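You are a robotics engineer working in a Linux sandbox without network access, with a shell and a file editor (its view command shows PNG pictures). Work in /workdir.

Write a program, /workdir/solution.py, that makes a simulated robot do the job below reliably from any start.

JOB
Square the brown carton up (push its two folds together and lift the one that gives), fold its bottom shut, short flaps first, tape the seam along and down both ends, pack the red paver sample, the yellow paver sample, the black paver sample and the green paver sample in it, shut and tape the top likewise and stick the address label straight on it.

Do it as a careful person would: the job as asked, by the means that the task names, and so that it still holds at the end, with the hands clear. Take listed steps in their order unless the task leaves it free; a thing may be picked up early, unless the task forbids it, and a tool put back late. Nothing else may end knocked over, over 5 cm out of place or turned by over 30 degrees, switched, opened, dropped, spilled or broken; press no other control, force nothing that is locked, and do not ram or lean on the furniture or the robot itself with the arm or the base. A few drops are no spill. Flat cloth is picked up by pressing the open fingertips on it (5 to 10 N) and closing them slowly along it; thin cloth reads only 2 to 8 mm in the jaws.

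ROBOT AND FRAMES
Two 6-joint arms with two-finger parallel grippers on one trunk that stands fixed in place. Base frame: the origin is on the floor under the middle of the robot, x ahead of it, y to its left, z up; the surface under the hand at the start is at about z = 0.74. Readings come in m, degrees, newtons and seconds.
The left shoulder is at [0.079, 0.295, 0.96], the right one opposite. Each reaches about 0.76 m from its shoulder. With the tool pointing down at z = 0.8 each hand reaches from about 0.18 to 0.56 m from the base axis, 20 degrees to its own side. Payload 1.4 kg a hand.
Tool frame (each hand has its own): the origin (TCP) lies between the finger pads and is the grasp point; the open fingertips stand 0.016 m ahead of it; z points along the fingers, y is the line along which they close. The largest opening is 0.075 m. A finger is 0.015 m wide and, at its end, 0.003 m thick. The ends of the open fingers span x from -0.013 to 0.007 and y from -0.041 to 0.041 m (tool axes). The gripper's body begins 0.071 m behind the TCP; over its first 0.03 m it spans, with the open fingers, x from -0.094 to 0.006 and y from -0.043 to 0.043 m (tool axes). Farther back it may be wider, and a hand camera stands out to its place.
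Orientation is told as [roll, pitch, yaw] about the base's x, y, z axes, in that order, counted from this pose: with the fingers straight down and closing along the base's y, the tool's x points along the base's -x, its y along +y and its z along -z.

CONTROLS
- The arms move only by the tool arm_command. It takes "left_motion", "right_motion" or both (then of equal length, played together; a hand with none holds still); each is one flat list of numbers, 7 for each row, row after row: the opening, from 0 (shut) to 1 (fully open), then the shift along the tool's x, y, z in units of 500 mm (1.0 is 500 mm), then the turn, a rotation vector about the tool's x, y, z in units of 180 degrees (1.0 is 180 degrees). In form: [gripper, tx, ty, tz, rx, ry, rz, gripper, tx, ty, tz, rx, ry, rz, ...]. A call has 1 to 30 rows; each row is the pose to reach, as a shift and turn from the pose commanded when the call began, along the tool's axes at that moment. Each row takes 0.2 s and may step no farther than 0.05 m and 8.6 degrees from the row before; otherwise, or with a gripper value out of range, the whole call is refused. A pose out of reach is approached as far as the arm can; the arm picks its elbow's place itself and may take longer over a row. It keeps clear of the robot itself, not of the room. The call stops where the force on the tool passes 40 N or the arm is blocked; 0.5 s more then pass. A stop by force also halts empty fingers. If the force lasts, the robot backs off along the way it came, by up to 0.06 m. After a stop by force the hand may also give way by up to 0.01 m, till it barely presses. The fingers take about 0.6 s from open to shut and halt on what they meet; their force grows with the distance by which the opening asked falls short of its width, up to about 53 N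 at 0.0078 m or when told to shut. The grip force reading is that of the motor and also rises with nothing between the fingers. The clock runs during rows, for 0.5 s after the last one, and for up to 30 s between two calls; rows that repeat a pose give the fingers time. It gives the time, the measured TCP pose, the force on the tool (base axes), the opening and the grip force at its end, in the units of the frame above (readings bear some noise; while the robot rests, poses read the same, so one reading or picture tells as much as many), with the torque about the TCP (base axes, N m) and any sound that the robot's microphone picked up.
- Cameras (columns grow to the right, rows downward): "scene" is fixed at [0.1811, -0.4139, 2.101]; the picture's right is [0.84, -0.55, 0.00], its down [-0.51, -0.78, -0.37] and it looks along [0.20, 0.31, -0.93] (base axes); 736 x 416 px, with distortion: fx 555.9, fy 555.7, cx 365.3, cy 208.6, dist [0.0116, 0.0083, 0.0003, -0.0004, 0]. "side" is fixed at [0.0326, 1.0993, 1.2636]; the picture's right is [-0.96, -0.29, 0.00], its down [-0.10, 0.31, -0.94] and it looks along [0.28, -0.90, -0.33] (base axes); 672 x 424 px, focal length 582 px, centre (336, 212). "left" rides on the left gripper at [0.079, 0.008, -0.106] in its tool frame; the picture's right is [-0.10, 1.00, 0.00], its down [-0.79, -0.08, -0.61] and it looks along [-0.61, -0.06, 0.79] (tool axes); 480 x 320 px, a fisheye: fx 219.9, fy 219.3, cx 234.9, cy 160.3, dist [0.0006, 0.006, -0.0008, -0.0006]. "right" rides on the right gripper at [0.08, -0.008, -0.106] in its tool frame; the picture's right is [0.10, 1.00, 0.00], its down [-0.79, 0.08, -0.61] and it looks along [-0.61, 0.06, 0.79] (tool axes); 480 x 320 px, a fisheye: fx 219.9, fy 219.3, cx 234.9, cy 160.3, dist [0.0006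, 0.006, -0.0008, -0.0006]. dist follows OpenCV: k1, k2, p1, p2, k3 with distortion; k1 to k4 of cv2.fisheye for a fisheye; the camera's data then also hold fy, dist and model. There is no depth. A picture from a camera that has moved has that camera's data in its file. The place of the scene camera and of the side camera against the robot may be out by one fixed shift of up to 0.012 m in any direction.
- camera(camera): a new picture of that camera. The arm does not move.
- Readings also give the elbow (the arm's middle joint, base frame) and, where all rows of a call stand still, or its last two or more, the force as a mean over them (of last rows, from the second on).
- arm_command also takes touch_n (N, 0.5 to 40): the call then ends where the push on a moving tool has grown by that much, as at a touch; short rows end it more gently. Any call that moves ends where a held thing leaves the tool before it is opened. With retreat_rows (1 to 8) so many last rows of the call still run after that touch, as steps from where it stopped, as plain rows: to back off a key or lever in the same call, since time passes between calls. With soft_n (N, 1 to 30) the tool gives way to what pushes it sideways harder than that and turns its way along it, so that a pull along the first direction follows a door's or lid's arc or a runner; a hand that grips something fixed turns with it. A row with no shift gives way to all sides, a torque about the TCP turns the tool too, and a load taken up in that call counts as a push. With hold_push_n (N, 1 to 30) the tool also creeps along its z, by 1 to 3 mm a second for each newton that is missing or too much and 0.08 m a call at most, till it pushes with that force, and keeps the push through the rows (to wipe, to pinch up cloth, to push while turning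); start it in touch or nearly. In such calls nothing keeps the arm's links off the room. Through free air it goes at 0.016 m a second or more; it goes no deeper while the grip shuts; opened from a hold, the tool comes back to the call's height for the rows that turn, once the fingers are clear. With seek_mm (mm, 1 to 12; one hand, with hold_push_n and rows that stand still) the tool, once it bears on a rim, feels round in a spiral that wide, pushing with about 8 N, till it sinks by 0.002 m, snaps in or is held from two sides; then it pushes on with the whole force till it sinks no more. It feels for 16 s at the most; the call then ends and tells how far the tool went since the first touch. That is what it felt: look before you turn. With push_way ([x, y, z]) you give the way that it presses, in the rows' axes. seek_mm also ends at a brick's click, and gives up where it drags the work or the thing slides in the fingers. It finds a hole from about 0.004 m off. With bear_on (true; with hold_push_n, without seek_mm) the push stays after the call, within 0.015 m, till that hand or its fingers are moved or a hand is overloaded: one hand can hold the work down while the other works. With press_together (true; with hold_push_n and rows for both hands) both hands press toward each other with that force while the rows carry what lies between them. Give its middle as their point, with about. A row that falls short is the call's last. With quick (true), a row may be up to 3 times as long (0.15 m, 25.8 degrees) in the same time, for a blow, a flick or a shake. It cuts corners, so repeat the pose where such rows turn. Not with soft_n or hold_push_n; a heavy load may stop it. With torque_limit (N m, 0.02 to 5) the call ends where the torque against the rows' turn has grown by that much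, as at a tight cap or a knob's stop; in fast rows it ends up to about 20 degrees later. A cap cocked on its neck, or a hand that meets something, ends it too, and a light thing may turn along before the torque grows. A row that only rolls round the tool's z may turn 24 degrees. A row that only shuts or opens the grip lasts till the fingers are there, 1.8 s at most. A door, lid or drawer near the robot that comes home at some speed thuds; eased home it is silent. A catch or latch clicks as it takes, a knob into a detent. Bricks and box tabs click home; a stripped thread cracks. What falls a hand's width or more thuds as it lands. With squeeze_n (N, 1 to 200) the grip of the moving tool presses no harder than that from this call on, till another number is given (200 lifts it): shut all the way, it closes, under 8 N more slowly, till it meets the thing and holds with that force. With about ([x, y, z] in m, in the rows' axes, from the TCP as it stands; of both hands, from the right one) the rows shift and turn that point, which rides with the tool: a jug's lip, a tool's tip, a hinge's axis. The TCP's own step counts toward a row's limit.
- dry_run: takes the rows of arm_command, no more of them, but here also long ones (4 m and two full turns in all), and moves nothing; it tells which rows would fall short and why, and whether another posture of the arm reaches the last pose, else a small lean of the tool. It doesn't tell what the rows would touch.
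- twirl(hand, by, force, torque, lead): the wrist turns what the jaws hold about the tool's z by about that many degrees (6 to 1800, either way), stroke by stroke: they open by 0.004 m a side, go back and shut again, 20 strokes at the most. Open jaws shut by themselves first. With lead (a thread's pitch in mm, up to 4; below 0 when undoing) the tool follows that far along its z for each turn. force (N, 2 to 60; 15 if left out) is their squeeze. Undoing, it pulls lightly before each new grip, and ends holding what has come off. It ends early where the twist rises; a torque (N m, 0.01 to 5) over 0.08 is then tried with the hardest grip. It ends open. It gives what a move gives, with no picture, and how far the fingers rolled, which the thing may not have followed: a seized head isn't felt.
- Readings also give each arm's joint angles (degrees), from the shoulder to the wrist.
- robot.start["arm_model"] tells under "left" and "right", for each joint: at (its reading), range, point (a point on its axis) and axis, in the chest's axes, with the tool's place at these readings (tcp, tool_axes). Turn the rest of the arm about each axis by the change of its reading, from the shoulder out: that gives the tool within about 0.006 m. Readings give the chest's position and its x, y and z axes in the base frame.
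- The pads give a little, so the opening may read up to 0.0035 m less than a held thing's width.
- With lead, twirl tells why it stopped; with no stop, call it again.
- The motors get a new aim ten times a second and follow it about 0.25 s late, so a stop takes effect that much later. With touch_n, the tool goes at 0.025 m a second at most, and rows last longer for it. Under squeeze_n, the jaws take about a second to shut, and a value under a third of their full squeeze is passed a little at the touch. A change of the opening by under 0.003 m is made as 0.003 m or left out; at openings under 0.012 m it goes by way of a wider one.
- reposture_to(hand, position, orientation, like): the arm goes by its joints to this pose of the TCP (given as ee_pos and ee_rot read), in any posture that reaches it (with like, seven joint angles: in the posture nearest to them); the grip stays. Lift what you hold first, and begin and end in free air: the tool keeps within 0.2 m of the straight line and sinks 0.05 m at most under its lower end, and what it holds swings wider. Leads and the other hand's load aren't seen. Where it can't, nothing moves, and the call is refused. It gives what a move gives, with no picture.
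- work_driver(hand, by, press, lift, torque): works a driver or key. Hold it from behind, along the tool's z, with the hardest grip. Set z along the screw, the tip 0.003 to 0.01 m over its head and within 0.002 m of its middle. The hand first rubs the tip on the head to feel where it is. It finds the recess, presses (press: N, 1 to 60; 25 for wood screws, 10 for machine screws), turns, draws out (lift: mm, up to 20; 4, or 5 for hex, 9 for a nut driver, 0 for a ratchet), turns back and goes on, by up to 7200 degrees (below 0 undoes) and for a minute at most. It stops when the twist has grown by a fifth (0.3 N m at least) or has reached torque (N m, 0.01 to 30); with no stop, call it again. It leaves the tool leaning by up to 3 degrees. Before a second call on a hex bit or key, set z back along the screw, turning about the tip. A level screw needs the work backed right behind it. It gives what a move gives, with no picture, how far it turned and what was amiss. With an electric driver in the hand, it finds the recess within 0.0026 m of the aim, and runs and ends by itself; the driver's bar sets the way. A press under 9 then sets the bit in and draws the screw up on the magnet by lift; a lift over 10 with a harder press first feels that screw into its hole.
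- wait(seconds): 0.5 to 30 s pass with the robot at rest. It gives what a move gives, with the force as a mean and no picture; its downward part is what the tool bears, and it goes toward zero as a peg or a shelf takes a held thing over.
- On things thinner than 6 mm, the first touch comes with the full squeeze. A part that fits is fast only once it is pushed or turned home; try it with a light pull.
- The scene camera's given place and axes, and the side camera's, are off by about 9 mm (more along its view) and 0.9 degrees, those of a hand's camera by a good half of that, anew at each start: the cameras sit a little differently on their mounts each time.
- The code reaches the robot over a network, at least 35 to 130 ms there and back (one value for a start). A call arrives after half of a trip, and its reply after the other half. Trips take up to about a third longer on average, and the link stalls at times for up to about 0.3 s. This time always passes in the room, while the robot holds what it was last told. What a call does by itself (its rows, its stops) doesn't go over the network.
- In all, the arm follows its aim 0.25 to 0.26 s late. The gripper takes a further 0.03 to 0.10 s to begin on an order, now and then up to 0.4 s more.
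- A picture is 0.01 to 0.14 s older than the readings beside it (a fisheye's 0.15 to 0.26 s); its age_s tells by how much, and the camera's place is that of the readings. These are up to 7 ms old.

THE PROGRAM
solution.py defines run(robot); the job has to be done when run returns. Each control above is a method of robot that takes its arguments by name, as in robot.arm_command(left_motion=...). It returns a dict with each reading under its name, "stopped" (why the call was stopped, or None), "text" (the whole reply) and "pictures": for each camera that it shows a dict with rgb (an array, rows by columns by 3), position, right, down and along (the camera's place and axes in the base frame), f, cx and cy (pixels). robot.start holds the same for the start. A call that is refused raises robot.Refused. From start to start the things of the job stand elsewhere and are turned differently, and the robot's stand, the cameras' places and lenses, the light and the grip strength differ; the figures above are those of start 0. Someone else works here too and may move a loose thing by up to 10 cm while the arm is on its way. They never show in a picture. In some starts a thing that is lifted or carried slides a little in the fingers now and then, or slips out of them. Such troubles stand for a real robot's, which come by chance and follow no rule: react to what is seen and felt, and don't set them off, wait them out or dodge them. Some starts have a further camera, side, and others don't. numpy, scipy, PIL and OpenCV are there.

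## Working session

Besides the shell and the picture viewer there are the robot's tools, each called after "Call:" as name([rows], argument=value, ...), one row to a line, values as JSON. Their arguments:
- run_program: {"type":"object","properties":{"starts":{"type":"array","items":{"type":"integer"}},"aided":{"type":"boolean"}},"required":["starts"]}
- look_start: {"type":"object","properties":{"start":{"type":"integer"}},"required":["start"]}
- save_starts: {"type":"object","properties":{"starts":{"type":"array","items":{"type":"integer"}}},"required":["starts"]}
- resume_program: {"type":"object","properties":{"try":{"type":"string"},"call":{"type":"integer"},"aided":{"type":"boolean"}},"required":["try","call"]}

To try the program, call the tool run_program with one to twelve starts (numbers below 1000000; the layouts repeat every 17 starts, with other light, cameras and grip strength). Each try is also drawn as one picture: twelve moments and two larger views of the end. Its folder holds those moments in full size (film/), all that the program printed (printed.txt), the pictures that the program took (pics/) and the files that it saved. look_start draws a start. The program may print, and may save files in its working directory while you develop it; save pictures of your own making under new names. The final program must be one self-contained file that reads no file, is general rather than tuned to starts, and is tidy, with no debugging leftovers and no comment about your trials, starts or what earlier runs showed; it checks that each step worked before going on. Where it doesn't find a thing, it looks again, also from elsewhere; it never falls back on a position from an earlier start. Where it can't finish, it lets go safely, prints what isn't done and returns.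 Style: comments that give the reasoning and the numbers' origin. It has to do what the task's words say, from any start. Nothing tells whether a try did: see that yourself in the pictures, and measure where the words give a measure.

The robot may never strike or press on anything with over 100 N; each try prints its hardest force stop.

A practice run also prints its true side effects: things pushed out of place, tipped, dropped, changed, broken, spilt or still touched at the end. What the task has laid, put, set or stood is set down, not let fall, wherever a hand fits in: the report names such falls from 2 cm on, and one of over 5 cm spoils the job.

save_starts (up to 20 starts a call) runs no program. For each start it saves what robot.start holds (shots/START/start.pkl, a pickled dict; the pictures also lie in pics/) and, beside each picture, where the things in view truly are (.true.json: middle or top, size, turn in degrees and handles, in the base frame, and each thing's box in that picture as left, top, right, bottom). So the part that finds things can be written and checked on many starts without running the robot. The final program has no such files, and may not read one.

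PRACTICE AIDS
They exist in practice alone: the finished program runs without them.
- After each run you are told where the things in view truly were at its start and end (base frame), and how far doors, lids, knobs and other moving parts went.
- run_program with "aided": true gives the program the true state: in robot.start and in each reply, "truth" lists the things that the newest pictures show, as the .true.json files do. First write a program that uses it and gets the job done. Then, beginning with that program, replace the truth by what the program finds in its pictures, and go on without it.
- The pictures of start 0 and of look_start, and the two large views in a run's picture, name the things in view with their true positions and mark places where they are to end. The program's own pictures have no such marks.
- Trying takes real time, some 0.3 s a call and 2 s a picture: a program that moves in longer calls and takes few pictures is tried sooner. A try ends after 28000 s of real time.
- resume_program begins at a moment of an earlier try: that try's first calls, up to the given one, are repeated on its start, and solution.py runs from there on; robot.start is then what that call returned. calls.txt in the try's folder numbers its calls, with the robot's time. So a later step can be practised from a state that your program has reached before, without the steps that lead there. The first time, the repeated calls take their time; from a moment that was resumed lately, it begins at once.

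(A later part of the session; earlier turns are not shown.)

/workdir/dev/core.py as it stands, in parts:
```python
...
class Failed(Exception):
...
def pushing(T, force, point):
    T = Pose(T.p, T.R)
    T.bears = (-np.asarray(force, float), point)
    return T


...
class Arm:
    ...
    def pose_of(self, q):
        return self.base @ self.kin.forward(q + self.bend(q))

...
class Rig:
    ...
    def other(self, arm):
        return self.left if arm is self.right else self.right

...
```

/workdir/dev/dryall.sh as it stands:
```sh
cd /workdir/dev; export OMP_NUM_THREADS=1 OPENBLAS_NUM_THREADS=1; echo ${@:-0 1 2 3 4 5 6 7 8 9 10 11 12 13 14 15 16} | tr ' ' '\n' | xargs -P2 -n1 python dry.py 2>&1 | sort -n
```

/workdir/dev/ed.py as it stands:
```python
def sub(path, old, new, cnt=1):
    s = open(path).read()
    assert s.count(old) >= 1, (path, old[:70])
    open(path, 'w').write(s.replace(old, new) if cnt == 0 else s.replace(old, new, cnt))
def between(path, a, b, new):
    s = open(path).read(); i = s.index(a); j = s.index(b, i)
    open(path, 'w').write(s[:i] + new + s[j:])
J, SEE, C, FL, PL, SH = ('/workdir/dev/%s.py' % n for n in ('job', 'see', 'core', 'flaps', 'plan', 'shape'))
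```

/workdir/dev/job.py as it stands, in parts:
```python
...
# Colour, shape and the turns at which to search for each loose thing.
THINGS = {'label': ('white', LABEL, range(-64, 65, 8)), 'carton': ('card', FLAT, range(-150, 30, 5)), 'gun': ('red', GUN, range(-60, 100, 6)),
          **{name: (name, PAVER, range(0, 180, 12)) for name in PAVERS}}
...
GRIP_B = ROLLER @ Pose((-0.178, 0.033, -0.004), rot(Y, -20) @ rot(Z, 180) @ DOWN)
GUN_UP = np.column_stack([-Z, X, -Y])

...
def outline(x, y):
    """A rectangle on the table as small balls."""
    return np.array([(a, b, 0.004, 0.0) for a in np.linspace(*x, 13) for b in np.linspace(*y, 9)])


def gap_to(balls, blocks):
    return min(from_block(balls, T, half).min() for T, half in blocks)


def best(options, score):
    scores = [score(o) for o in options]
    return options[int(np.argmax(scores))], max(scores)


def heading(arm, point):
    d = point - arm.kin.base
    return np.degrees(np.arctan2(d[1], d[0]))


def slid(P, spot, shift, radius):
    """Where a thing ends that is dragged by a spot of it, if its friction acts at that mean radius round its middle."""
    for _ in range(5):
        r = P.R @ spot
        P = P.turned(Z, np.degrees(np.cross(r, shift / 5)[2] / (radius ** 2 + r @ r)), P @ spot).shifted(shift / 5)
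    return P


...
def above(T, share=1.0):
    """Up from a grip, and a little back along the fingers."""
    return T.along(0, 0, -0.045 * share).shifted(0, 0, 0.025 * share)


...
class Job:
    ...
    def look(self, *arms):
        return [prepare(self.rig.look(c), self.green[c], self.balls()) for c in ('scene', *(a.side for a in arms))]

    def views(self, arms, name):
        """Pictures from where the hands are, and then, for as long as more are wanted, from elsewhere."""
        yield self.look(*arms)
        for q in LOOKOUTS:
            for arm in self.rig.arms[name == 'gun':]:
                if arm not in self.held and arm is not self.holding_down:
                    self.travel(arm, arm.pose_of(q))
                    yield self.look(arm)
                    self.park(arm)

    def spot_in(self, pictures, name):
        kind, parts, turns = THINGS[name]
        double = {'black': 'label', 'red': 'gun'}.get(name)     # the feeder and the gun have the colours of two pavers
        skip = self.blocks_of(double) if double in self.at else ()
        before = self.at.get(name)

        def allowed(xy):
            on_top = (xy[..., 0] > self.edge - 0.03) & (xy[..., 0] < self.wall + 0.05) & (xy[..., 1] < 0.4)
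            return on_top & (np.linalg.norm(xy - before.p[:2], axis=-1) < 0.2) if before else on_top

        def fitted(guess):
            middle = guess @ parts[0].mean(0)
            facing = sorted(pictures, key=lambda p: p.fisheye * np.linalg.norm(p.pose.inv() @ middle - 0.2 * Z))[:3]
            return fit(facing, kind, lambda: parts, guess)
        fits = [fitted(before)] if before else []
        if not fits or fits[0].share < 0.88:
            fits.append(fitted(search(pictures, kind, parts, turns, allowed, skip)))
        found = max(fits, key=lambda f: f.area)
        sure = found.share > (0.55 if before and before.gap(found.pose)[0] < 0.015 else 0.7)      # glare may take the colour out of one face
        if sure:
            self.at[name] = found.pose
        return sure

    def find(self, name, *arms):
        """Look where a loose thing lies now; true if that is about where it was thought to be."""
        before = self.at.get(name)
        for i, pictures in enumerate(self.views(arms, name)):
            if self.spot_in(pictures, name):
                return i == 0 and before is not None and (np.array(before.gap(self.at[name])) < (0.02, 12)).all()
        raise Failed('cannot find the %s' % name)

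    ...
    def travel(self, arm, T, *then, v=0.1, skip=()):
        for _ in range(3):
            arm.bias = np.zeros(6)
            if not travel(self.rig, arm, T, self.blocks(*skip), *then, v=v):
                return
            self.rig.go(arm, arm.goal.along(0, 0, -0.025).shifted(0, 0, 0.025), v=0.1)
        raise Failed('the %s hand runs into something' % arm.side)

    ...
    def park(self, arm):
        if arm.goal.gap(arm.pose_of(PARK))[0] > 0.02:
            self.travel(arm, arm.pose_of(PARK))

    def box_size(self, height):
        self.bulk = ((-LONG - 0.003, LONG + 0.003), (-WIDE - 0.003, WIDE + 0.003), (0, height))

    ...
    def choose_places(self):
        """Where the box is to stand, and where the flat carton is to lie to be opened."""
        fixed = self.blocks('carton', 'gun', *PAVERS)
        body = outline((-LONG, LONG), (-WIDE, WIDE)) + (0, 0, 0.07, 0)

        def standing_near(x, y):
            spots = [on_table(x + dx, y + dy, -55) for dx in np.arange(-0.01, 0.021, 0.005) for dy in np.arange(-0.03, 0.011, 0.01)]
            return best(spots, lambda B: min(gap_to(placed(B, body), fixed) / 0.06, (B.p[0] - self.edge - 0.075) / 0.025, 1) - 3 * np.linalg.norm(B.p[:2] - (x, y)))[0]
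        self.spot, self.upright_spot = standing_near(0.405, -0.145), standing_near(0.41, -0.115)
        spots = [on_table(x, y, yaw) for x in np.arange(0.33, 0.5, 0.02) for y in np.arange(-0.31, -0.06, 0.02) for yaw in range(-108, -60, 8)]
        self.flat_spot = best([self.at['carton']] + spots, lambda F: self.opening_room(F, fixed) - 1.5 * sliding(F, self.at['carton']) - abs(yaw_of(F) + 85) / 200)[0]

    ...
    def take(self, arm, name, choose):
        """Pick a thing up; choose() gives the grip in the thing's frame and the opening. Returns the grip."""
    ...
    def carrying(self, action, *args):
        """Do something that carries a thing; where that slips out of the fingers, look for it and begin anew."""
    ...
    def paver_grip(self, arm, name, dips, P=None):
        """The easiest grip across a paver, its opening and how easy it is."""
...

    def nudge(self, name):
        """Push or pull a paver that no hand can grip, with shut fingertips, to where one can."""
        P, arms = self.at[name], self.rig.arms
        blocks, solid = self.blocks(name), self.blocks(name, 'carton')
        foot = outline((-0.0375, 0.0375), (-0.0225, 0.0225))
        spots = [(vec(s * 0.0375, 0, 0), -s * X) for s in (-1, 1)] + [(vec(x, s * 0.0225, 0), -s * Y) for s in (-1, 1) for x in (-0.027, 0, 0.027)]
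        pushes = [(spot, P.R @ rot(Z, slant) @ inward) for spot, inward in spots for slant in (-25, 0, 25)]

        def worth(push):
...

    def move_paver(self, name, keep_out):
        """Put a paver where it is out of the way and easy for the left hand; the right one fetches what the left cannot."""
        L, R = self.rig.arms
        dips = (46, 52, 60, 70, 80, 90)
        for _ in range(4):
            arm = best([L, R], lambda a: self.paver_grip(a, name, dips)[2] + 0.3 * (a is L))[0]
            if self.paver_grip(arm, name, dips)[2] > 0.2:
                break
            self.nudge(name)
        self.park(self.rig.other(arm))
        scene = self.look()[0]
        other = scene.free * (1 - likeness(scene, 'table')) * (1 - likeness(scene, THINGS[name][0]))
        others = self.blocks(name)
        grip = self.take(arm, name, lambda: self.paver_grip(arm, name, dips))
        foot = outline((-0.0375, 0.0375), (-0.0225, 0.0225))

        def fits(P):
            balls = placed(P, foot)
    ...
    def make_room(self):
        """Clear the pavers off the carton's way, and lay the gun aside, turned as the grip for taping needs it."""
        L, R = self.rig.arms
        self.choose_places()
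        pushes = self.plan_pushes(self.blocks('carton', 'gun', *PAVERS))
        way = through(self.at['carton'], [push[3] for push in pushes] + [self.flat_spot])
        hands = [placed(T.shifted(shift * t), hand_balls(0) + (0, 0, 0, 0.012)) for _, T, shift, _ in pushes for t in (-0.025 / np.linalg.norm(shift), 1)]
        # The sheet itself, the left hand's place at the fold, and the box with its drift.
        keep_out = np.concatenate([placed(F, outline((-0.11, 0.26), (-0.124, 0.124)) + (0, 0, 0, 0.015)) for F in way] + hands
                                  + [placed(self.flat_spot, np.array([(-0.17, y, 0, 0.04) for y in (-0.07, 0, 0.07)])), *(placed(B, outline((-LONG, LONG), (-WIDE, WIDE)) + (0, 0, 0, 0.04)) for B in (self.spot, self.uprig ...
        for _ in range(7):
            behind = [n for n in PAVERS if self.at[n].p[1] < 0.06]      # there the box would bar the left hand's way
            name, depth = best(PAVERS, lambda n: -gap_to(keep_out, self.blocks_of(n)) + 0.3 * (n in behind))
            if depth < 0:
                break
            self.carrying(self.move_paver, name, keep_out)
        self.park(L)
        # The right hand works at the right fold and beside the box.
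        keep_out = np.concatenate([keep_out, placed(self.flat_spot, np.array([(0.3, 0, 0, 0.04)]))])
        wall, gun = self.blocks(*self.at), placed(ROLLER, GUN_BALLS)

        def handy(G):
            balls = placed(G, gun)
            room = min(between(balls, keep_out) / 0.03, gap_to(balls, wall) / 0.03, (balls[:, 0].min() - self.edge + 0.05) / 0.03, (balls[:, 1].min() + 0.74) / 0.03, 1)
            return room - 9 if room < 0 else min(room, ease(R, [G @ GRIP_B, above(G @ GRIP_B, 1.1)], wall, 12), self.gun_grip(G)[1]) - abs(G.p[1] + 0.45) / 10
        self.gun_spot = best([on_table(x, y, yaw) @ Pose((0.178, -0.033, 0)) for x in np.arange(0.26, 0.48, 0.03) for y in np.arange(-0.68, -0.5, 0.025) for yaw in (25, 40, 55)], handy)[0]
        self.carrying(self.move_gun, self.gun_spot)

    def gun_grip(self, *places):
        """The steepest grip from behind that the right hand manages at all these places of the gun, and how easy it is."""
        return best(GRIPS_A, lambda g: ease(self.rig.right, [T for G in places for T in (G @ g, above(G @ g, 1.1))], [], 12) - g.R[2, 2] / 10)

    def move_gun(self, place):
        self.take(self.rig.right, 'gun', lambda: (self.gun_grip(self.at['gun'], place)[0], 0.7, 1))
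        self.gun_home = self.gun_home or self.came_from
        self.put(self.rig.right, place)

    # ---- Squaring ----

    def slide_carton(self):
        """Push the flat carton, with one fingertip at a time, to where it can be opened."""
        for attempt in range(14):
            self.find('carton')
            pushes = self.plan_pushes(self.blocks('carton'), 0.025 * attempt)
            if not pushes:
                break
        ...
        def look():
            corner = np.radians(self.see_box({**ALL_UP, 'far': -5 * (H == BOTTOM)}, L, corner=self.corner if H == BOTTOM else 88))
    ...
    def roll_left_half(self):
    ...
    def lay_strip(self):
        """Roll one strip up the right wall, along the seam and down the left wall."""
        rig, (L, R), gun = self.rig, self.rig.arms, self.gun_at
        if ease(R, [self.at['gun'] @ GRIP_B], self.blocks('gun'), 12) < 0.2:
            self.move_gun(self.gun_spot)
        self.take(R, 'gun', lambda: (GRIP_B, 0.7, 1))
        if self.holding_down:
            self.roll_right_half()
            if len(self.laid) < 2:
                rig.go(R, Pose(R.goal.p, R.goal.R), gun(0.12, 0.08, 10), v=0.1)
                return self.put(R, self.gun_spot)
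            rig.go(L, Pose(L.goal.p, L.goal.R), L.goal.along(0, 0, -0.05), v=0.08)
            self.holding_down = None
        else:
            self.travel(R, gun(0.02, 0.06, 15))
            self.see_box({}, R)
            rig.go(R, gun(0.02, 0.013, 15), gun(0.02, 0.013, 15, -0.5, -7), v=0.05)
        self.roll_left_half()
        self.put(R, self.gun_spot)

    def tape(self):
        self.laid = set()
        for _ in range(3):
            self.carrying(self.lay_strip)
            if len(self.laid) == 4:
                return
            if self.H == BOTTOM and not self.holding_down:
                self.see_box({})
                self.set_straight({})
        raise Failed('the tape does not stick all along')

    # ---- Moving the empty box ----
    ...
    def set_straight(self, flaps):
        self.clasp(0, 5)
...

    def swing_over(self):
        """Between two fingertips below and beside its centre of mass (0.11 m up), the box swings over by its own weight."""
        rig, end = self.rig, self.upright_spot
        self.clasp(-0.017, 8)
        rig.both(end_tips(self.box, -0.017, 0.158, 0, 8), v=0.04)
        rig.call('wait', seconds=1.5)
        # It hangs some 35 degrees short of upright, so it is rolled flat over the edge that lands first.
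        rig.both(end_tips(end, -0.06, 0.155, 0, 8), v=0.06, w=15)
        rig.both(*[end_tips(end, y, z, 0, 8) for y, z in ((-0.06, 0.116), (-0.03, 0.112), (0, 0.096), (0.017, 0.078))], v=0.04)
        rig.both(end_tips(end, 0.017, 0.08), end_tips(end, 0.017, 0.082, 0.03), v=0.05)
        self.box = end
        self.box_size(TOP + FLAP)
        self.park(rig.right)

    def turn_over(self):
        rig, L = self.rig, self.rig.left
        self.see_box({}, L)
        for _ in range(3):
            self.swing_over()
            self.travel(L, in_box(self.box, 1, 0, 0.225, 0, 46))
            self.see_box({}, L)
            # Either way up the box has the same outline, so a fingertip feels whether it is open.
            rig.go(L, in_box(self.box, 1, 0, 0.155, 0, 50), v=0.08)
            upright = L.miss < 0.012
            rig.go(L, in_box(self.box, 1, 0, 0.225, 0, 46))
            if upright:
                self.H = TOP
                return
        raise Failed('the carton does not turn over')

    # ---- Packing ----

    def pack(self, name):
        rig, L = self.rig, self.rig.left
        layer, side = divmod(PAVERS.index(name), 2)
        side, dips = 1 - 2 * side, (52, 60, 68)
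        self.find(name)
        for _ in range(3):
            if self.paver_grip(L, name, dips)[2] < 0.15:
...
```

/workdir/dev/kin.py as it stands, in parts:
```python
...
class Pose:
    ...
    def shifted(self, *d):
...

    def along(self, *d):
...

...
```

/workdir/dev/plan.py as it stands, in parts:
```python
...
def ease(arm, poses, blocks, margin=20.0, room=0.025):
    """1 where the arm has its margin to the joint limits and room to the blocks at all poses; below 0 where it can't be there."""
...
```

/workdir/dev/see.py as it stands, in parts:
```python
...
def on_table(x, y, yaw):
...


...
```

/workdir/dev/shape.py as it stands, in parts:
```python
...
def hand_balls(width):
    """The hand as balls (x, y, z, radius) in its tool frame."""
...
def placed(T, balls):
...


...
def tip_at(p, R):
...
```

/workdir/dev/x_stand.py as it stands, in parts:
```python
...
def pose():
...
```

```bash
cd /workdir/dev; cat > e1.py <<'E'
from ed import *
# --- finding
between(J, "            for arm in self.rig.arms[name == 'gun':]:", "    def spot_in", '''            for arm in self.rig.arms[name == 'gun':]:
                if arm not in self.held and arm is not self.holding_down and ease(arm, [arm.pose_of(q)], self.blocks()) > 0.7:
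                    if self.rig.other(arm) not in (*self.held, self.holding_down):
                        self.park(self.rig.other(arm))
                    self.travel(arm, arm.pose_of(q))
                    yield self.look(arm)
                    self.park(arm)
        yield self.look()

''')
sub(J, "(xy[..., 0] > self.edge - 0.03) & (xy", "(xy[..., 0] > self.edge + (0.01 if name in PAVERS else -0.03)) & (xy")
sub(J, "return on_top & (np.linalg.norm(xy - before.p[:2], axis=-1) < 0.2) if before else on_top", "return on_top & (np.linalg.norm(xy - before.p[:2], axis=-1) < 0.2 + 0.2 * (name == 'gun')) if before else on_top")
sub(J, "        found = max(fits, key=lambda f: f.area)\n        sure = found.share > (0.55", "        found = max(fits, key=lambda f: f.area * allowed(f.pose.p[:2]))      # the robot's own base beside the table is black too\n        sure = allowed(found.pose.p[:2]) and found.share > (0.55")
sub(J, "'gun': ('red', GUN, range(-60, 100, 6))", "'gun': ('red', GUN, range(-180, 180, 6))")
# --- nudging
between(J, "    def nudge(self, name):", "    def move_paver", '''    def nudge(self, name, grip_ease):
        """Push or pull a thing that no hand can grip, with shut fingertips, toward where grip_ease(pose) is higher."""
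        if name == 'gun':       # by its handle, its roll or its head
            middle, radius, arms, foot = Pose((-0.12, 0.045, 0)), 0.07, self.rig.arms[1:], placed(ROLLER, GUN_BALLS)
            spots = ([(vec(x, 0.033 + s * 0.011, 0), -s * Y) for s in (-1, 1) for x in (-0.275, -0.2)] + [(vec(-0.005, -0.012, 0), Y), (vec(-0.025, 0.04, 0), -Y)]
                     + [(vec(-0.105, 0.06, 0) + 0.056 * n, -n) for n in (rot(Z, a) @ X for a in (50, 90, 130, -90))])
        else:
            middle, radius, arms, foot = Pose(), 0.0235, self.rig.arms, outline((-0.0375, 0.0375), (-0.0225, 0.0225))
            spots = [(vec(s * 0.0375, 0, 0), -s * X) for s in (-1, 1)] + [(vec(x, s * 0.0225, 0), -s * Y) for s in (-1, 1) for x in (-0.027, 0, 0.027)]
        P, blocks, solid = self.at[name], self.blocks(name), self.blocks(name, 'carton')
        pushes = [(spot, P.R @ rot(Z, slant) @ inward) for spot, inward in spots for slant in (-25, 0, 25)]

        def after(spot, way):
            return slid(P @ middle, spot - middle.p, 0.05 * way, radius) @ middle.inv()

        def worth(push):
            end = after(*push)
            centre, grip = end @ middle.p, end @ (2 * middle.p)
            room = min(gap_to(placed(end, foot), solid), centre[0] - self.edge - 0.04, 0.36 - centre[1], centre[1] + 0.68, 0.01)
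            return np.clip(grip_ease(end), -1, 0.7) + 60 * room - 3 * min(np.linalg.norm(grip - a.kin.base) for a in arms)

        def poses(arm, dip, roll, swing):
            touch = P @ spot + 0.028 * Z
            T = tip_at(touch - 0.02 * way, aim(heading(arm, touch) + swing, dip, roll))
            return [T.shifted(0, 0, 0.035), pushing(T, -6 * Z, TIP), pushing(T.shifted(0.062 * way), 4 * way - 6 * Z, TIP), T.shifted(0.055 * way + 0.04 * Z)]

        def easy(style):
            path = poses(*style)
            clear = name != 'gun' or between(placed(path[1], hand_balls(0)), placed(P, foot)) > 0.002
            return min(ease(style[0], path, blocks, 12, 0.008), 0.8 * clear) + style[1] / 200 - abs(style[3]) / 300
        for arm in arms:
            arm.opening = 0
        styles = list(product(arms, (28, 34, 40, 46, 55, 70), (90, -90), (0, -35, 35)))
        for spot, way in sorted(pushes, key=worth, reverse=True):
            (arm, *style), score = best(styles, easy)
            if score > 0.6:
                break
        else:
            raise Failed('no hand can reach the %s' % name)
        if not self.holding_down:
            self.park(self.rig.other(arm))
        first, *rest = poses(arm, *style)
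        self.travel(arm, first, *rest, v=0.05)
        self.at[name] = after(spot, way)
        self.park(arm)
        self.find(name)
        if 'carton' in self.at:
            self.find('carton')

''')
sub(J, "            self.nudge(name)\n", "            self.nudge(name, lambda P: max(self.paver_grip(a, name, (46, 60, 80), P)[2] for a in (L, R)))\n")
between(J, "    def gun_grip(self, *places):", "    # ---- Squaring", '''    def gun_grip(self, *places, grips=GRIPS_A + GRIPS_B):
        """The steepest grip that the right hand manages at all these places of the gun, its opening, and how easy it is."""
        R, blocks = self.rig.right, self.blocks('gun')
        before, R.opening = R.opening, 0.7
        grip, score = best(grips, lambda g: ease(R, [T for G in places for T in (G @ g, above(G @ g, 1.1))], blocks, 12, 0.008) - (1 + g.R[2, 2]) / 10)
        R.opening = before
        return grip, 0.7, score

    def move_gun(self, place):
        """Lay the gun there; where it has fallen awkwardly, by way of its spot, at which both kinds of grip are possible."""
        for _ in range(6):
            if self.gun_grip(self.at['gun'], place)[2] > 0.15:
                break
            if self.gun_grip(self.at['gun'], self.gun_spot)[2] > 0.15:
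                self.move_gun(self.gun_spot)
            else:
                self.nudge('gun', lambda G: self.gun_grip(G)[2])
        self.take(self.rig.right, 'gun', lambda: self.gun_grip(self.at['gun'], place))
        self.gun_home = self.gun_home or self.came_from
        self.put(self.rig.right, place)

    def stow_gun(self):
        if self.held:
            self.put(self.rig.right, self.gun_spot)
        elif (np.array(self.at['gun'].gap(self.gun_spot)) > (0.06, 15)).any():
            self.move_gun(self.gun_spot)

''')
sub(J, "GUN_UP = np.column", "GRIPS_B = [GRIP_B, ROLLER @ Pose((-0.19, 0.033, -0.004), aim(180, 85))]\nGUN_UP = np.column")
between(J, "        wall, gun = self.blocks(*self.at)", "        self.gun_spot = best(", '''        wall, gun = self.blocks(*self.at), placed(ROLLER, GUN_BALLS)

        def handy(G):
            balls = placed(G, gun)
            room = min(between(balls, keep_out) / 0.03, gap_to(balls, wall) / 0.03, (balls[:, 0].min() - self.edge + 0.05) / 0.03, (balls[:, 1].min() + 0.74) / 0.03, 1)
            return room - 9 if room < 0 else min(room, self.gun_grip(G, grips=[GRIP_B])[2], self.gun_grip(G, self.at['gun'], grips=GRIPS_A)[2] + 0.4) - abs(G.p[1] + 0.45) / 10
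''')
between(J, "        if ease(R, [self.at['gun'] @ GRIP_B]", "        if self.holding_down:\n            self.roll_right", '''        if len(self.laid) == 4:
            return
        self.stow_gun()
        if self.gun_grip(self.at['gun'], grips=[GRIP_B])[2] < 0.15:
            self.move_gun(self.gun_spot)
        self.take(R, 'gun', lambda: self.gun_grip(self.at['gun'], grips=[GRIP_B]))
''')
sub(J, "        self.stow_gun()\n        if self.gun_grip(self.at['gun'], grips=[GRIP_B])", "        if self.gun_grip(self.at['gun'], grips=[GRIP_B])")
sub(J, "                return self.put(R, self.gun_spot)\n", "                return\n")
sub(J, "        self.roll_left_half()\n        self.put(R, self.gun_spot)\n", "        self.roll_left_half()\n")
sub(J, "            self.carrying(self.lay_strip)\n", "            self.carrying(self.lay_strip)\n            self.carrying(self.stow_gun)\n")
# --- upright box
sub(J, "        def standing_near(x, y):\n            spots = [on_table(x + dx, y + dy, -55)", "        def standing_near(x, y, yaw):\n            spots = [on_table(x + dx, y + dy, yaw)")
sub(J, "standing_near(0.405, -0.145), standing_near(0.41, -0.115)", "standing_near(0.405, -0.145, -55), standing_near(0.41, -0.115, -56)")
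sub(J, "rig, end = self.rig, self.upright_spot\n", "rig, end = self.rig, self.upright_spot.along(0, 0.008, 0)      # it comes down about that much short\n")
sub(J, "        self.box = end\n        self.box_size(TOP + FLAP)", "        self.box = self.upright_spot\n        self.box_size(TOP + FLAP)")
sub(J, '''                self.H = TOP
                return
        raise Failed('the carton does not turn over')
''', '''                break
        else:
            raise Failed('the carton does not turn over')
        # Once it is packed, the box is too heavy to be set straight.
        self.H, self.spot = TOP, self.upright_spot
        for _ in range(3):
            if (np.array(self.box.gap(self.spot)) > (0.02, 4.5)).any():
                self.set_straight(ALL_UP)
        self.park(rig.right)
''')
E
python e1.py; bash dryall.sh
```

```text
0 (0.41 -0.11 -56) (0.43 -0.19 -92) (0.62 -0.61 25) t 755 cpu 33 puts 6 nudges 0 slides 4 take:358fix=3 roll_left_half:907fix=7 roll_left_half:912fix=6 
1 (0.41 -0.11 -56) (0.43 -0.23 -92) (0.65 -0.61 25) t 714 cpu 28 puts 5 nudges 0 slides 1 take:350fix=6 roll_left_half:907fix=7 roll_left_half:912fix=6 
2 (0.41 -0.11 -56) (0.43 -0.13 -84) (0.65 -0.61 25) t 809 cpu 38 puts 8 nudges 4 slides 2 nudge:448l=9 take:350fix=6 nudge:448fix=-2 roll_left_half:907fix=7 roll_left_half:912fix=6 
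3 (0.41 -0.11 -56) (0.43 -0.19 -92) (0.44 -0.58 25) t 775 cpu 38 puts 6 nudges 0 slides 5 slide_carton:556fix=6 roll_left_half:907fix=7 roll_left_half:912fix=6 
4 (0.41 -0.11 -56) (0.43 -0.13 -84) (0.45 -0.52 40) t 734 cpu 34 puts 6 nudges 0 slides 1 roll_left_half:907fix=7 roll_left_half:912fix=6 
5 (0.41 -0.11 -56) (0.45 -0.11 -84) (0.44 -0.63 25) t 778 cpu 41 puts 7 nudges 0 slides 5 put:377fix=8 slide_carton:556fix=5 bend_over:614fix=7 take:350fix=8 take:353fix=8 take:358fix=8 take:343fix=9 roll_left_half:907fix=7 roll_left_half:912fix=6 
6 (0.41 -0.11 -56) (0.47 -0.15 -92) (0.59 -0.58 25) t 683 cpu 24 puts 4 nudges 0 slides 1 roll_left_half:912fix=8 
7 (0.41 -0.11 -56) (0.43 -0.13 -84) (0.45 -0.52 40) t 758 cpu 35 puts 7 nudges 0 slides 4 take:347fix=7 take:350fix=5 take:353fix=9 take:358fix=7 roll_left_half:907fix=7 roll_left_half:912fix=6 
8 (0.41 -0.11 -56) (0.47 -0.09 -84) (0.54 -0.47 40) t 756 cpu 31 puts 7 nudges 2 slides 1 nudge:448l=8 roll_left_half:907fix=7 roll_left_half:912fix=6 
9 (0.41 -0.11 -56) (0.43 -0.11 -92) (0.48 -0.48 55) t 731 cpu 29 puts 6 nudges 0 slides 1 bend_over:614fix=9 take:350fix=6 roll_left_half:907fix=7 roll_left_half:912fix=6 
10 (0.41 -0.11 -56) (0.41 -0.23 -100) (0.62 -0.61 25) t 745 cpu 32 puts 6 nudges 0 slides 2 take:350fix=6 roll_left_half:905gap=16 roll_left_half:906gap=17 roll_left_half:907fix=7 roll_left_half:912fix=6 
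11 (0.41 -0.11 -56) (0.45 -0.13 -84) (0.51 -0.52 40) t 700 cpu 26 puts 4 nudges 0 slides 4 roll_left_half:907fix=7 roll_left_half:912fix=6 
12 (0.42 -0.11 -56) (0.47 -0.09 -84) (0.54 -0.47 40) t 727 cpu 29 puts 6 nudges 0 slides 1 roll_left_half:912fix=8 
13 (0.41 -0.11 -56) (0.43 -0.13 -84) (0.48 -0.52 40) t 760 cpu 41 puts 6 nudges 0 slides 5 roll_left_half:907fix=7 roll_left_half:912fix=6 
14 (0.41 -0.11 -56) (0.43 -0.13 -84) (0.54 -0.54 40) t 752 cpu 31 puts 6 nudges 4 slides 1 roll_left_half:907fix=7 roll_left_half:912fix=6 
15 (0.41 -0.11 -56) (0.43 -0.25 -84) (0.47 -0.63 25) t 773 cpu 42 puts 7 nudges 0 slides 3 take:350fix=7 roll_left_half:907fix=7 roll_left_half:912fix=6 stick_label:1061l=9 
16 (0.41 -0.11 -56) (0.43 -0.27 -92) (0.65 -0.63 25) t 760 cpu 32 puts 7 nudges 0 slides 3 put:375r=6 put:377r=7 put:379r=5 slide_carton:554r=9 take:343r=6 take:347r=7 take:350r=8 take:353r=9 take:358r=6 roll_right_half:878r=7 put:378r=9 place_hands:220r=6 roll_left_half:907fix=7 roll_left_half:912fix=6 stick_label:1040r=8 
```

```bash
cd /workdir; cat solution.py
```

```text
import sys; sys.path.insert(0, '/workdir/dev')
import harness
harness.J['legs'] = True
run = harness.make(last=99, snaps={}, ends=('scene',))
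```

Call:
run_program(starts=[102,103,104,105,107,108,109,112,113,115,117,118], aided=true)

```text
start 102: the program ran to its end; ended at 982 s after 516 calls; force stops 0; side effects: none; picture: runs/083_start102/film.png
truly, at the start (base frame, m): brown carton middle [0.521, -0.101, 0.742], turned -109.0 degrees; paver sample middle [0.324, 0.241, 0.757], turned -135.0 degrees; brown carton inside top [0.481, -0.087, 0.818], turned -109.0 degrees; paver sample middle [0.338, -0.013, 0.757], turned 6.0 degrees; paver sample middle [0.487, 0.12, 0.757], turned -85.0 degrees; paver sample middle [0.443, 0.233, 0.757], turned 75.0 degrees; address label middle [0.58, 0.12, 0.815], turned -90.0 degrees; brown carton back bottom flap middle [0.392, -0.215, 0.751], turned to 0.0 degrees (shut 90.0, open 0.0); brown carton front bottom flap middle [0.439, -0.073, 0.742], turned to 0.0 degrees (shut 90.0, open 0.0); brown carton left bottom flap middle [0.454, -0.041, 0.748], turned to 0.0 degrees (shut 90.0, open 0.0); brown carton right bottom flap middle [0.384, -0.25, 0.744], turned to -0.0 degrees (shut 90.0, open 0.0); brown carton back wall middle [0.473, -0.243, 0.751], turned to 178.0 degrees (shut 90.0, open 0.0); brown carton left wall middle [0.532, -0.067, 0.748], turned to 2.0 degrees (shut 90.0, open 0.0); label feeder middle [0.606, 0.12, 0.777], turned -90.0 degrees; brown carton back top flap middle [0.555, -0.27, 0.751], turned to 0.0 degrees (shut 90.0, open 0.0); brown carton front top flap middle [0.603, -0.128, 0.742], turned to 0.0 degrees (shut 90.0, open 0.0)
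truly, at the end (base frame, m): brown carton middle [0.481, -0.057, 0.79], turned -55.0 degrees; paver sample middle [0.492, -0.132, 0.765], turned -144.0 degrees; brown carton inside top [0.418, -0.101, 0.748], turned -55.0 degrees; paver sample middle [0.419, -0.172, 0.765], turned 32.0 degrees; paver sample middle [0.484, -0.121, 0.799], turned -146.0 degrees; paver sample middle [0.422, -0.174, 0.8], turned 34.0 degrees; address label middle [0.442, -0.086, 0.84], turned -145.0 degrees; red tape gun middle [0.487, -0.536, 0.769], turned 9.0 degrees
truly, parts that move: brown carton back bottom flap turns from 90 (shut) to 0 (open) degrees: 0 at the start, -21.1 to 90.3 on the way, 90 at the end; brown carton front bottom flap turns from 90 (shut) to 0 (open) degrees: 0 at the start, -0.8 to 90.3 on the way, 90 at the end; brown carton left bottom flap turns from 90 (shut) to 0 (open) degrees: 0 at the start, 0 to 121.6 on the way, 89.7 at the end; brown carton right bottom flap turns from 90 (shut) to 0 (open) degrees: -0 at the start, -0 to 118.8 on the way, 89.7 at the end; brown carton back wall turns from 90 (shut) to 0 (open) degrees: 178 at the start, 45 to 178 on the way, 92.6 at the end; brown carton left wall turns from 90 (shut) to 0 (open) degrees: 2 at the start, 2 to 135 on the way, 87.4 at the end; brown carton back top flap turns from 90 (shut) to 0 (open) degrees: 0 at the start, -2.1 to 90.3 on the way, 90.1 at the end; brown carton front top flap turns from 90 (shut) to 0 (open) degrees: 0 at the start, -3.7 to 90.3 on the way, 90.3 at the end
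done to 16

start 103: the program ran to its end; ended at 1013 s after 524 calls; force stops 0; side effects: none; picture: runs/083_start103/film.png
truly, at the start (base frame, m): brown carton middle [0.46, -0.175, 0.742], turned -90.0 degrees; paver sample middle [0.415, 0.079, 0.757], turned 72.0 degrees; brown carton inside top [0.418, -0.175, 0.818], turned -90.0 degrees; paver sample middle [0.339, 0.185, 0.757], turned -156.0 degrees; paver sample middle [0.434, 0.185, 0.757], turned 142.0 degrees; paver sample middle [0.539, 0.182, 0.757], turned -102.0 degrees; address label middle [0.58, 0.07, 0.815], turned -90.0 degrees; brown carton left bottom flap middle [0.378, -0.14, 0.748], turned to 0.0 degrees (shut 90.0, open 0.0); brown carton front bottom flap middle [0.374, -0.175, 0.742], turned to 0.0 degrees (shut 90.0, open 0.0); brown carton left wall middle [0.46, -0.14, 0.748], turned to 2.0 degrees (shut 90.0, open 0.0); brown carton back bottom flap middle [0.374, -0.325, 0.751], turned to 0.0 degrees (shut 90.0, open 0.0); brown carton right bottom flap middle [0.378, -0.36, 0.744], turned to -0.0 degrees (shut 90.0, open 0.0); brown carton left top flap middle [0.542, -0.14, 0.748], turned to 0.0 degrees (shut 90.0, open 0.0); brown carton back wall middle [0.46, -0.325, 0.751], turned to 178.0 degrees (shut 90.0, open 0.0); brown carton front top flap middle [0.546, -0.175, 0.742], turned to 0.0 degrees (shut 90.0, open 0.0); brown carton right wall middle [0.46, -0.36, 0.744], turned to 2.0 degrees (shut 90.0, open 0.0)
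truly, at the end (base frame, m): brown carton middle [0.47, -0.075, 0.79], turned -57.0 degrees; paver sample middle [0.475, -0.145, 0.765], turned 36.0 degrees; brown carton inside top [0.406, -0.116, 0.748], turned -57.0 degrees; paver sample middle [0.479, -0.149, 0.8], turned 34.0 degrees; paver sample middle [0.403, -0.189, 0.8], turned -145.0 degrees; address label middle [0.436, -0.106, 0.84], turned -147.0 degrees; red tape gun middle [0.484, -0.58, 0.769], turned 9.0 degrees
truly, parts that move: brown carton left bottom flap turns from 90 (shut) to 0 (open) degrees: 0 at the start, -0.4 to 125.7 on the way, 89.7 at the end; brown carton front bottom flap turns from 90 (shut) to 0 (open) degrees: 0 at the start, -1 to 90.3 on the way, 90 at the end; brown carton left wall turns from 90 (shut) to 0 (open) degrees: 2 at the start, 2 to 135 on the way, 87.4 at the end; brown carton back bottom flap turns from 90 (shut) to 0 (open) degrees: 0 at the start, -21 to 90.3 on the way, 90 at the end; brown carton right bottom flap turns from 90 (shut) to 0 (open) degrees: -0 at the start, -0 to 111.7 on the way, 89.7 at the end; brown carton left top flap turns from 90 (shut) to 0 (open) degrees: 0 at the start, 0 to 108.9 on the way, 90 at the end; brown carton back wall turns from 90 (shut) to 0 (open) degrees: 178 at the start, 45 to 178 on the way, 92.6 at the end; brown carton front top flap turns from 90 (shut) to 0 (open) degrees: 0 at the start, -3.5 to 90.3 on the way, 90.3 at the end
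done to 16

start 104: the program ran to its end; ended at 539 s after 274 calls; force stops 0; side effects: none; picture: runs/083_start104/film.png
truly, at the start (base frame, m): brown carton middle [0.395, -0.164, 0.742], turned -66.0 degrees; paver sample middle [0.368, 0.21, 0.757], turned 87.0 degrees; brown carton inside top [0.357, -0.181, 0.818], turned -66.0 degrees; paver sample middle [0.356, 0.071, 0.757], turned -89.0 degrees; paver sample middle [0.614, -0.033, 0.757], turned 124.0 degrees; paver sample middle [0.486, 0.204, 0.757], turned 22.0 degrees; address label middle [0.583, 0.218, 0.815], turned -95.0 degrees; brown carton left bottom flap middle [0.306, -0.165, 0.748], turned to 0.0 degrees (shut 90.0, open 0.0); brown carton left wall middle [0.381, -0.132, 0.748], turned to 2.0 degrees (shut 90.0, open 0.0); brown carton front bottom flap middle [0.317, -0.199, 0.742], turned to 0.0 degrees (shut 90.0, open 0.0); brown carton left top flap middle [0.456, -0.098, 0.748], turned to 0.0 degrees (shut 90.0, open 0.0); brown carton front top flap middle [0.474, -0.128, 0.742], turned to 0.0 degrees (shut 90.0, open 0.0); brown carton back bottom flap middle [0.378, -0.336, 0.751], turned to 0.0 degrees (shut 90.0, open 0.0); brown carton back wall middle [0.457, -0.3, 0.751], turned to 178.0 degrees (shut 90.0, open 0.0); brown carton back top flap middle [0.535, -0.265, 0.751], turned to 0.0 degrees (shut 90.0, open 0.0); brown carton right bottom flap middle [0.396, -0.366, 0.744], turned to -0.0 degrees (shut 90.0, open 0.0)
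truly, at the end (base frame, m): brown carton middle [0.471, -0.078, 0.79], turned -54.0 degrees; paver sample middle [0.368, 0.21, 0.757], turned 87.0 degrees; brown carton inside top [0.408, -0.122, 0.748], turned -54.0 degrees; paver sample middle [0.395, 0.315, 0.757], turned -88.0 degrees; paver sample middle [0.58, 0.082, 0.757], turned 122.0 degrees; paver sample middle [0.486, 0.204, 0.757], turned 22.0 degrees; address label middle [0.583, 0.218, 0.815], turned -95.0 degrees; brown carton right top flap middle [0.475, -0.216, 0.872], turned to 0.0 degrees (shut 90.0, open 0.0); brown carton back top flap middle [0.35, -0.172, 0.876], turned to 0.7 degrees (shut 90.0, open 0.0); brown carton front top flap middle [0.47, -0.078, 0.876], turned to 1.2 degrees (shut 90.0, open 0.0); brown carton right wall middle [0.475, -0.216, 0.79], turned to 87.6 degrees (shut 90.0, open 0.0); brown carton left top flap middle [0.345, -0.034, 0.872], turned to 0.9 degrees (shut 90.0, open 0.0); brown carton back wall middle [0.35, -0.172, 0.79], turned to 92.4 degrees (shut 90.0, open 0.0); brown carton right bottom flap middle [0.452, -0.186, 0.746], turned to 89.9 degrees (shut 90.0, open 0.0); brown carton back bottom flap middle [0.381, -0.15, 0.742], turned to 90.2 degrees (shut 90.0, open 0.0); brown carton front bottom flap middle [0.44, -0.1, 0.742], turned to 90.2 degrees (shut 90.0, open 0.0)
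truly, parts that move: brown carton left bottom flap turns from 90 (shut) to 0 (open) degrees: 0 at the start, 0 to 127 on the way, 89.9 at the end; brown carton left wall turns from 90 (shut) to 0 (open) degrees: 2 at the start, 2 to 135 on the way, 87.6 at the end; brown carton front bottom flap turns from 90 (shut) to 0 (open) degrees: 0 at the start, -0.5 to 90.4 on the way, 90.2 at the end; brown carton left top flap turns from 90 (shut) to 0 (open) degrees: 0 at the start, 0 to 2.5 on the way, 0.9 at the end; brown carton front top flap turns from 90 (shut) to 0 (open) degrees: 0 at the start, -3.8 to 4.9 on the way, 1.2 at the end; brown carton back bottom flap turns from 90 (shut) to 0 (open) degrees: 0 at the start, -22.3 to 90.3 on the way, 90.2 at the end; brown carton back wall turns from 90 (shut) to 0 (open) degrees: 178 at the start, 45 to 178 on the way, 92.4 at the end; brown carton back top flap turns from 90 (shut) to 0 (open) degrees: 0 at the start, -0.2 to 1.3 on the way, 0.7 at the end
FAILED 8 pack the red paver ['<lambda>:1109', 'carrying:386', 'pack:1010', 'find:177'] Failed('cannot find the red')

start 105: the program ran to its end; ended at 722 s after 344 calls; force stops 3, the hardest at 40 N; side effects: none; picture: runs/083_start105/film.png
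truly, at the start (base frame, m): brown carton middle [0.377, -0.113, 0.742], turned -6.0 degrees; paver sample middle [0.397, 0.194, 0.757], turned -162.0 degrees; brown carton inside top [0.373, -0.155, 0.818], turned -6.0 degrees; paver sample middle [0.285, 0.099, 0.757], turned -66.0 degrees; paver sample middle [0.301, 0.272, 0.757], turned 157.0 degrees; paver sample middle [0.383, 0.074, 0.757], turned 174.0 degrees; address label middle [0.532, 0.138, 0.815], turned -114.0 degrees; brown carton left wall middle [0.342, -0.109, 0.748], turned to 2.0 degrees (shut 90.0, open 0.0); brown carton left bottom flap middle [0.334, -0.191, 0.748], turned to 0.0 degrees (shut 90.0, open 0.0); brown carton left top flap middle [0.351, -0.027, 0.748], turned to 0.0 degrees (shut 90.0, open 0.0); brown carton front bottom flap middle [0.369, -0.199, 0.742], turned to 0.0 degrees (shut 90.0, open 0.0); brown carton front top flap middle [0.386, -0.027, 0.742], turned to 0.0 degrees (shut 90.0, open 0.0); label feeder middle [0.556, 0.127, 0.777], turned -114.0 degrees; brown carton back wall middle [0.527, -0.128, 0.751], turned to 178.0 degrees (shut 90.0, open 0.0); brown carton back bottom flap middle [0.518, -0.214, 0.751], turned to 0.0 degrees (shut 90.0, open 0.0); brown carton back top flap middle [0.535, -0.042, 0.751], turned to 0.0 degrees (shut 90.0, open 0.0)
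truly, at the end (base frame, m): brown carton middle [0.473, -0.074, 0.79], turned -58.0 degrees; paver sample middle [0.477, -0.147, 0.765], turned -147.0 degrees; brown carton inside top [0.408, -0.114, 0.748], turned -58.0 degrees; paver sample middle [0.405, -0.188, 0.765], turned -148.0 degrees; paver sample middle [0.336, 0.355, 0.757], turned 158.0 degrees; paver sample middle [0.461, 0.284, 0.757], turned -124.0 degrees; address label middle [0.532, 0.139, 0.815], turned -115.0 degrees; cement brick middle [0.71, -0.62, 0.775], turned -87.0 degrees; cement brick middle [0.715, -0.625, 0.845], turned -92.0 degrees; red tape gun middle [0.291, -0.601, 0.769], turned 24.0 degrees
truly, parts that move: brown carton left wall turns from 90 (shut) to 0 (open) degrees: 2 at the start, 2 to 135 on the way, 87.4 at the end; brown carton left bottom flap turns from 90 (shut) to 0 (open) degrees: 0 at the start, -0.2 to 116.3 on the way, 89.9 at the end; brown carton left top flap turns from 90 (shut) to 0 (open) degrees: 0 at the start, 0 to 1.2 on the way, 0.8 at the end; brown carton front bottom flap turns from 90 (shut) to 0 (open) degrees: 0 at the start, -0.8 to 90.3 on the way, 90.2 at the end; brown carton front top flap turns from 90 (shut) to 0 (open) degrees: 0 at the start, -3.2 to 2.7 on the way, 1.2 at the end; brown carton back wall turns from 90 (shut) to 0 (open) degrees: 178 at the start, 45 to 178 on the way, 92.6 at the end; brown carton back bottom flap turns from 90 (shut) to 0 (open) degrees: 0 at the start, -20.4 to 90.3 on the way, 90.2 at the end; brown carton back top flap turns from 90 (shut) to 0 (open) degrees: 0 at the start, -0.3 to 1 on the way, 0.1 at the end
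FAILED 10 pack the black paver ['<lambda>:1109', 'carrying:386', 'pack:1013', 'move_paver:463', 'nudge:448', 'travel:213'] Failed('the right hand runs into something')

start 107: the program ran to its end; ended at 1072 s after 552 calls; force stops 1, the hardest at 40 N; side effects: none; picture: runs/083_start107/film.png
truly, at the start (base frame, m): brown carton middle [0.495, -0.102, 0.742], turned -78.0 degrees; paver sample middle [0.373, 0.096, 0.757], turned -90.0 degrees; brown carton inside top [0.454, -0.111, 0.818], turned -78.0 degrees; paver sample middle [0.248, 0.319, 0.757], turned 38.0 degrees; paver sample middle [0.344, 0.204, 0.757], turned 92.0 degrees; paver sample middle [0.242, 0.015, 0.757], turned -154.0 degrees; address label middle [0.475, 0.232, 0.815], turned -101.0 degrees; brown carton left bottom flap middle [0.407, -0.085, 0.748], turned to 0.0 degrees (shut 90.0, open 0.0); brown carton front bottom flap middle [0.411, -0.12, 0.742], turned to 0.1 degrees (shut 90.0, open 0.0); label feeder middle [0.501, 0.227, 0.777], turned -101.0 degrees; brown carton left wall middle [0.488, -0.068, 0.748], turned to 2.0 degrees (shut 90.0, open 0.0); brown carton back bottom flap middle [0.443, -0.267, 0.751], turned to 0.0 degrees (shut 90.0, open 0.0); brown carton left top flap middle [0.568, -0.05, 0.748], turned to 0.0 degrees (shut 90.0, open 0.0); brown carton back wall middle [0.527, -0.248, 0.751], turned to 178.0 degrees (shut 90.0, open 0.0); brown carton front top flap middle [0.58, -0.084, 0.742], turned to 0.0 degrees (shut 90.0, open 0.0); brown carton right wall middle [0.534, -0.283, 0.744], turned to 2.0 degrees (shut 90.0, open 0.0)
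truly, at the end (base frame, m): brown carton middle [0.465, -0.078, 0.79], turned -55.0 degrees; paver sample middle [0.474, -0.147, 0.765], turned -143.0 degrees; brown carton inside top [0.403, -0.122, 0.748], turned -55.0 degrees; paver sample middle [0.404, -0.195, 0.765], turned 34.0 degrees; paver sample middle [0.473, -0.149, 0.8], turned 32.0 degrees; paver sample middle [0.408, -0.197, 0.8], turned -147.0 degrees; address label middle [0.428, -0.112, 0.84], turned -147.0 degrees; red tape gun middle [0.421, -0.441, 0.769], turned -5.0 degrees
truly, parts that move: brown carton left bottom flap turns from 90 (shut) to 0 (open) degrees: 0 at the start, -0.9 to 119.2 on the way, 89.7 at the end; brown carton front bottom flap turns from 90 (shut) to 0 (open) degrees: 0.1 at the start, -0.8 to 90.3 on the way, 90 at the end; brown carton left wall turns from 90 (shut) to 0 (open) degrees: 2 at the start, 2 to 135 on the way, 87.5 at the end; brown carton back bottom flap turns from 90 (shut) to 0 (open) degrees: 0 at the start, -21.1 to 90.3 on the way, 90 at the end; brown carton left top flap turns from 90 (shut) to 0 (open) degrees: 0 at the start, 0 to 107.9 on the way, 89.9 at the end; brown carton back wall turns from 90 (shut) to 0 (open) degrees: 178 at the start, 45 to 178 on the way, 92.5 at the end; brown carton front top flap turns from 90 (shut) to 0 (open) degrees: 0 at the start, -3.6 to 90.3 on the way, 90.3 at the end; brown carton right wall turns from 90 (shut) to 0 (open) degrees: 2 at the start, 2 to 135 on the way, 87.5 at the end
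done to 16

start 108: the program ran to its end; ended at 532 s after 246 calls; force stops 0; side effects: none; picture: runs/083_start108/film.png
truly, at the start (base frame, m): brown carton middle [0.504, -0.159, 0.742], turned -110.0 degrees; paver sample middle [0.539, 0.231, 0.757], turned 59.0 degrees; brown carton inside top [0.464, -0.145, 0.818], turned -110.0 degrees; paver sample middle [0.411, 0.154, 0.757], turned -96.0 degrees; paver sample middle [0.396, 0.244, 0.757], turned 97.0 degrees; paver sample middle [0.548, 0.123, 0.757], turned 46.0 degrees; address label middle [0.693, 0.14, 0.815], turned -77.0 degrees; brown carton left bottom flap middle [0.439, -0.098, 0.748], turned to 0.0 degrees (shut 90.0, open 0.0); brown carton front bottom flap middle [0.423, -0.129, 0.742], turned to 0.0 degrees (shut 90.0, open 0.0); brown carton back bottom flap middle [0.371, -0.27, 0.751], turned to 0.0 degrees (shut 90.0, open 0.0); brown carton left wall middle [0.516, -0.126, 0.748], turned to 2.0 degrees (shut 90.0, open 0.0); brown carton right bottom flap middle [0.362, -0.304, 0.744], turned to -0.0 degrees (shut 90.0, open 0.0); brown carton back wall middle [0.452, -0.3, 0.751], turned to 178.0 degrees (shut 90.0, open 0.0); brown carton left top flap middle [0.593, -0.155, 0.748], turned to 0.0 degrees (shut 90.0, open 0.0); brown carton front top flap middle [0.585, -0.189, 0.742], turned to 0.0 degrees (shut 90.0, open 0.0)
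truly, at the end (base frame, m): brown carton middle [0.472, -0.112, 0.742], turned 7.0 degrees; paver sample middle [0.539, 0.231, 0.757], turned 59.0 degrees; brown carton inside top [0.478, -0.154, 0.818], turned 7.0 degrees; paver sample middle [0.411, 0.157, 0.757], turned -97.0 degrees; paver sample middle [0.396, 0.244, 0.757], turned 97.0 degrees; paver sample middle [0.549, 0.135, 0.757], turned 57.0 degrees; address label middle [0.693, 0.14, 0.815], turned -77.0 degrees; brown carton left top flap middle [0.354, -0.044, 0.819], turned to -1.4 degrees (shut 90.0, open 0.0); brown carton left wall middle [0.365, -0.126, 0.819], turned to 87.4 degrees (shut 90.0, open 0.0); brown carton left bottom flap middle [0.408, -0.165, 0.817], turned to 89.8 degrees (shut 90.0, open 0.0); brown carton back top flap middle [0.468, -0.026, 0.896], turned to -0.6 degrees (shut 90.0, open 0.0); brown carton back wall middle [0.479, -0.112, 0.895], turned to 92.6 degrees (shut 90.0, open 0.0); brown carton front top flap middle [0.462, -0.027, 0.742], turned to 0.4 degrees (shut 90.0, open 0.0); brown carton back bottom flap middle [0.485, -0.159, 0.857], turned to 90.0 degrees (shut 90.0, open 0.0); brown carton front bottom flap middle [0.478, -0.16, 0.78], turned to 90.1 degrees (shut 90.0, open 0.0); brown carton right bottom flap middle [0.554, -0.147, 0.82], turned to 89.8 degrees (shut 90.0, open 0.0)
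truly, parts that move: brown carton left bottom flap turns from 90 (shut) to 0 (open) degrees: 0 at the start, -0.4 to 128.1 on the way, 89.8 at the end; brown carton front bottom flap turns from 90 (shut) to 0 (open) degrees: 0 at the start, -0.9 to 90.3 on the way, 90.1 at the end; brown carton back bottom flap turns from 90 (shut) to 0 (open) degrees: 0 at the start, -20.8 to 90.3 on the way, 90 at the end; brown carton left wall turns from 90 (shut) to 0 (open) degrees: 2 at the start, 2 to 135 on the way, 87.4 at the end; brown carton right bottom flap turns from 90 (shut) to 0 (open) degrees: -0 at the start, -0 to 113 on the way, 89.8 at the end; brown carton back wall turns from 90 (shut) to 0 (open) degrees: 178 at the start, 45 to 178 on the way, 92.6 at the end; brown carton left top flap turns from 90 (shut) to 0 (open) degrees: 0 at the start, -1.5 to 4.9 on the way, -1.4 at the end; brown carton front top flap turns from 90 (shut) to 0 (open) degrees: 0 at the start, -3 to 3.1 on the way, 0.4 at the end
FAILED 7 turn the carton upright ['turn_over:986', 'swing_over:971', 'clasp:953', 'place_hands:220', 'travel:210'] Failed('the right hand cannot reach its place')

start 109: the program ran to its end; ended at 1256 s after 633 calls; force stops 0; side effects: none; picture: runs/083_start109/film.png
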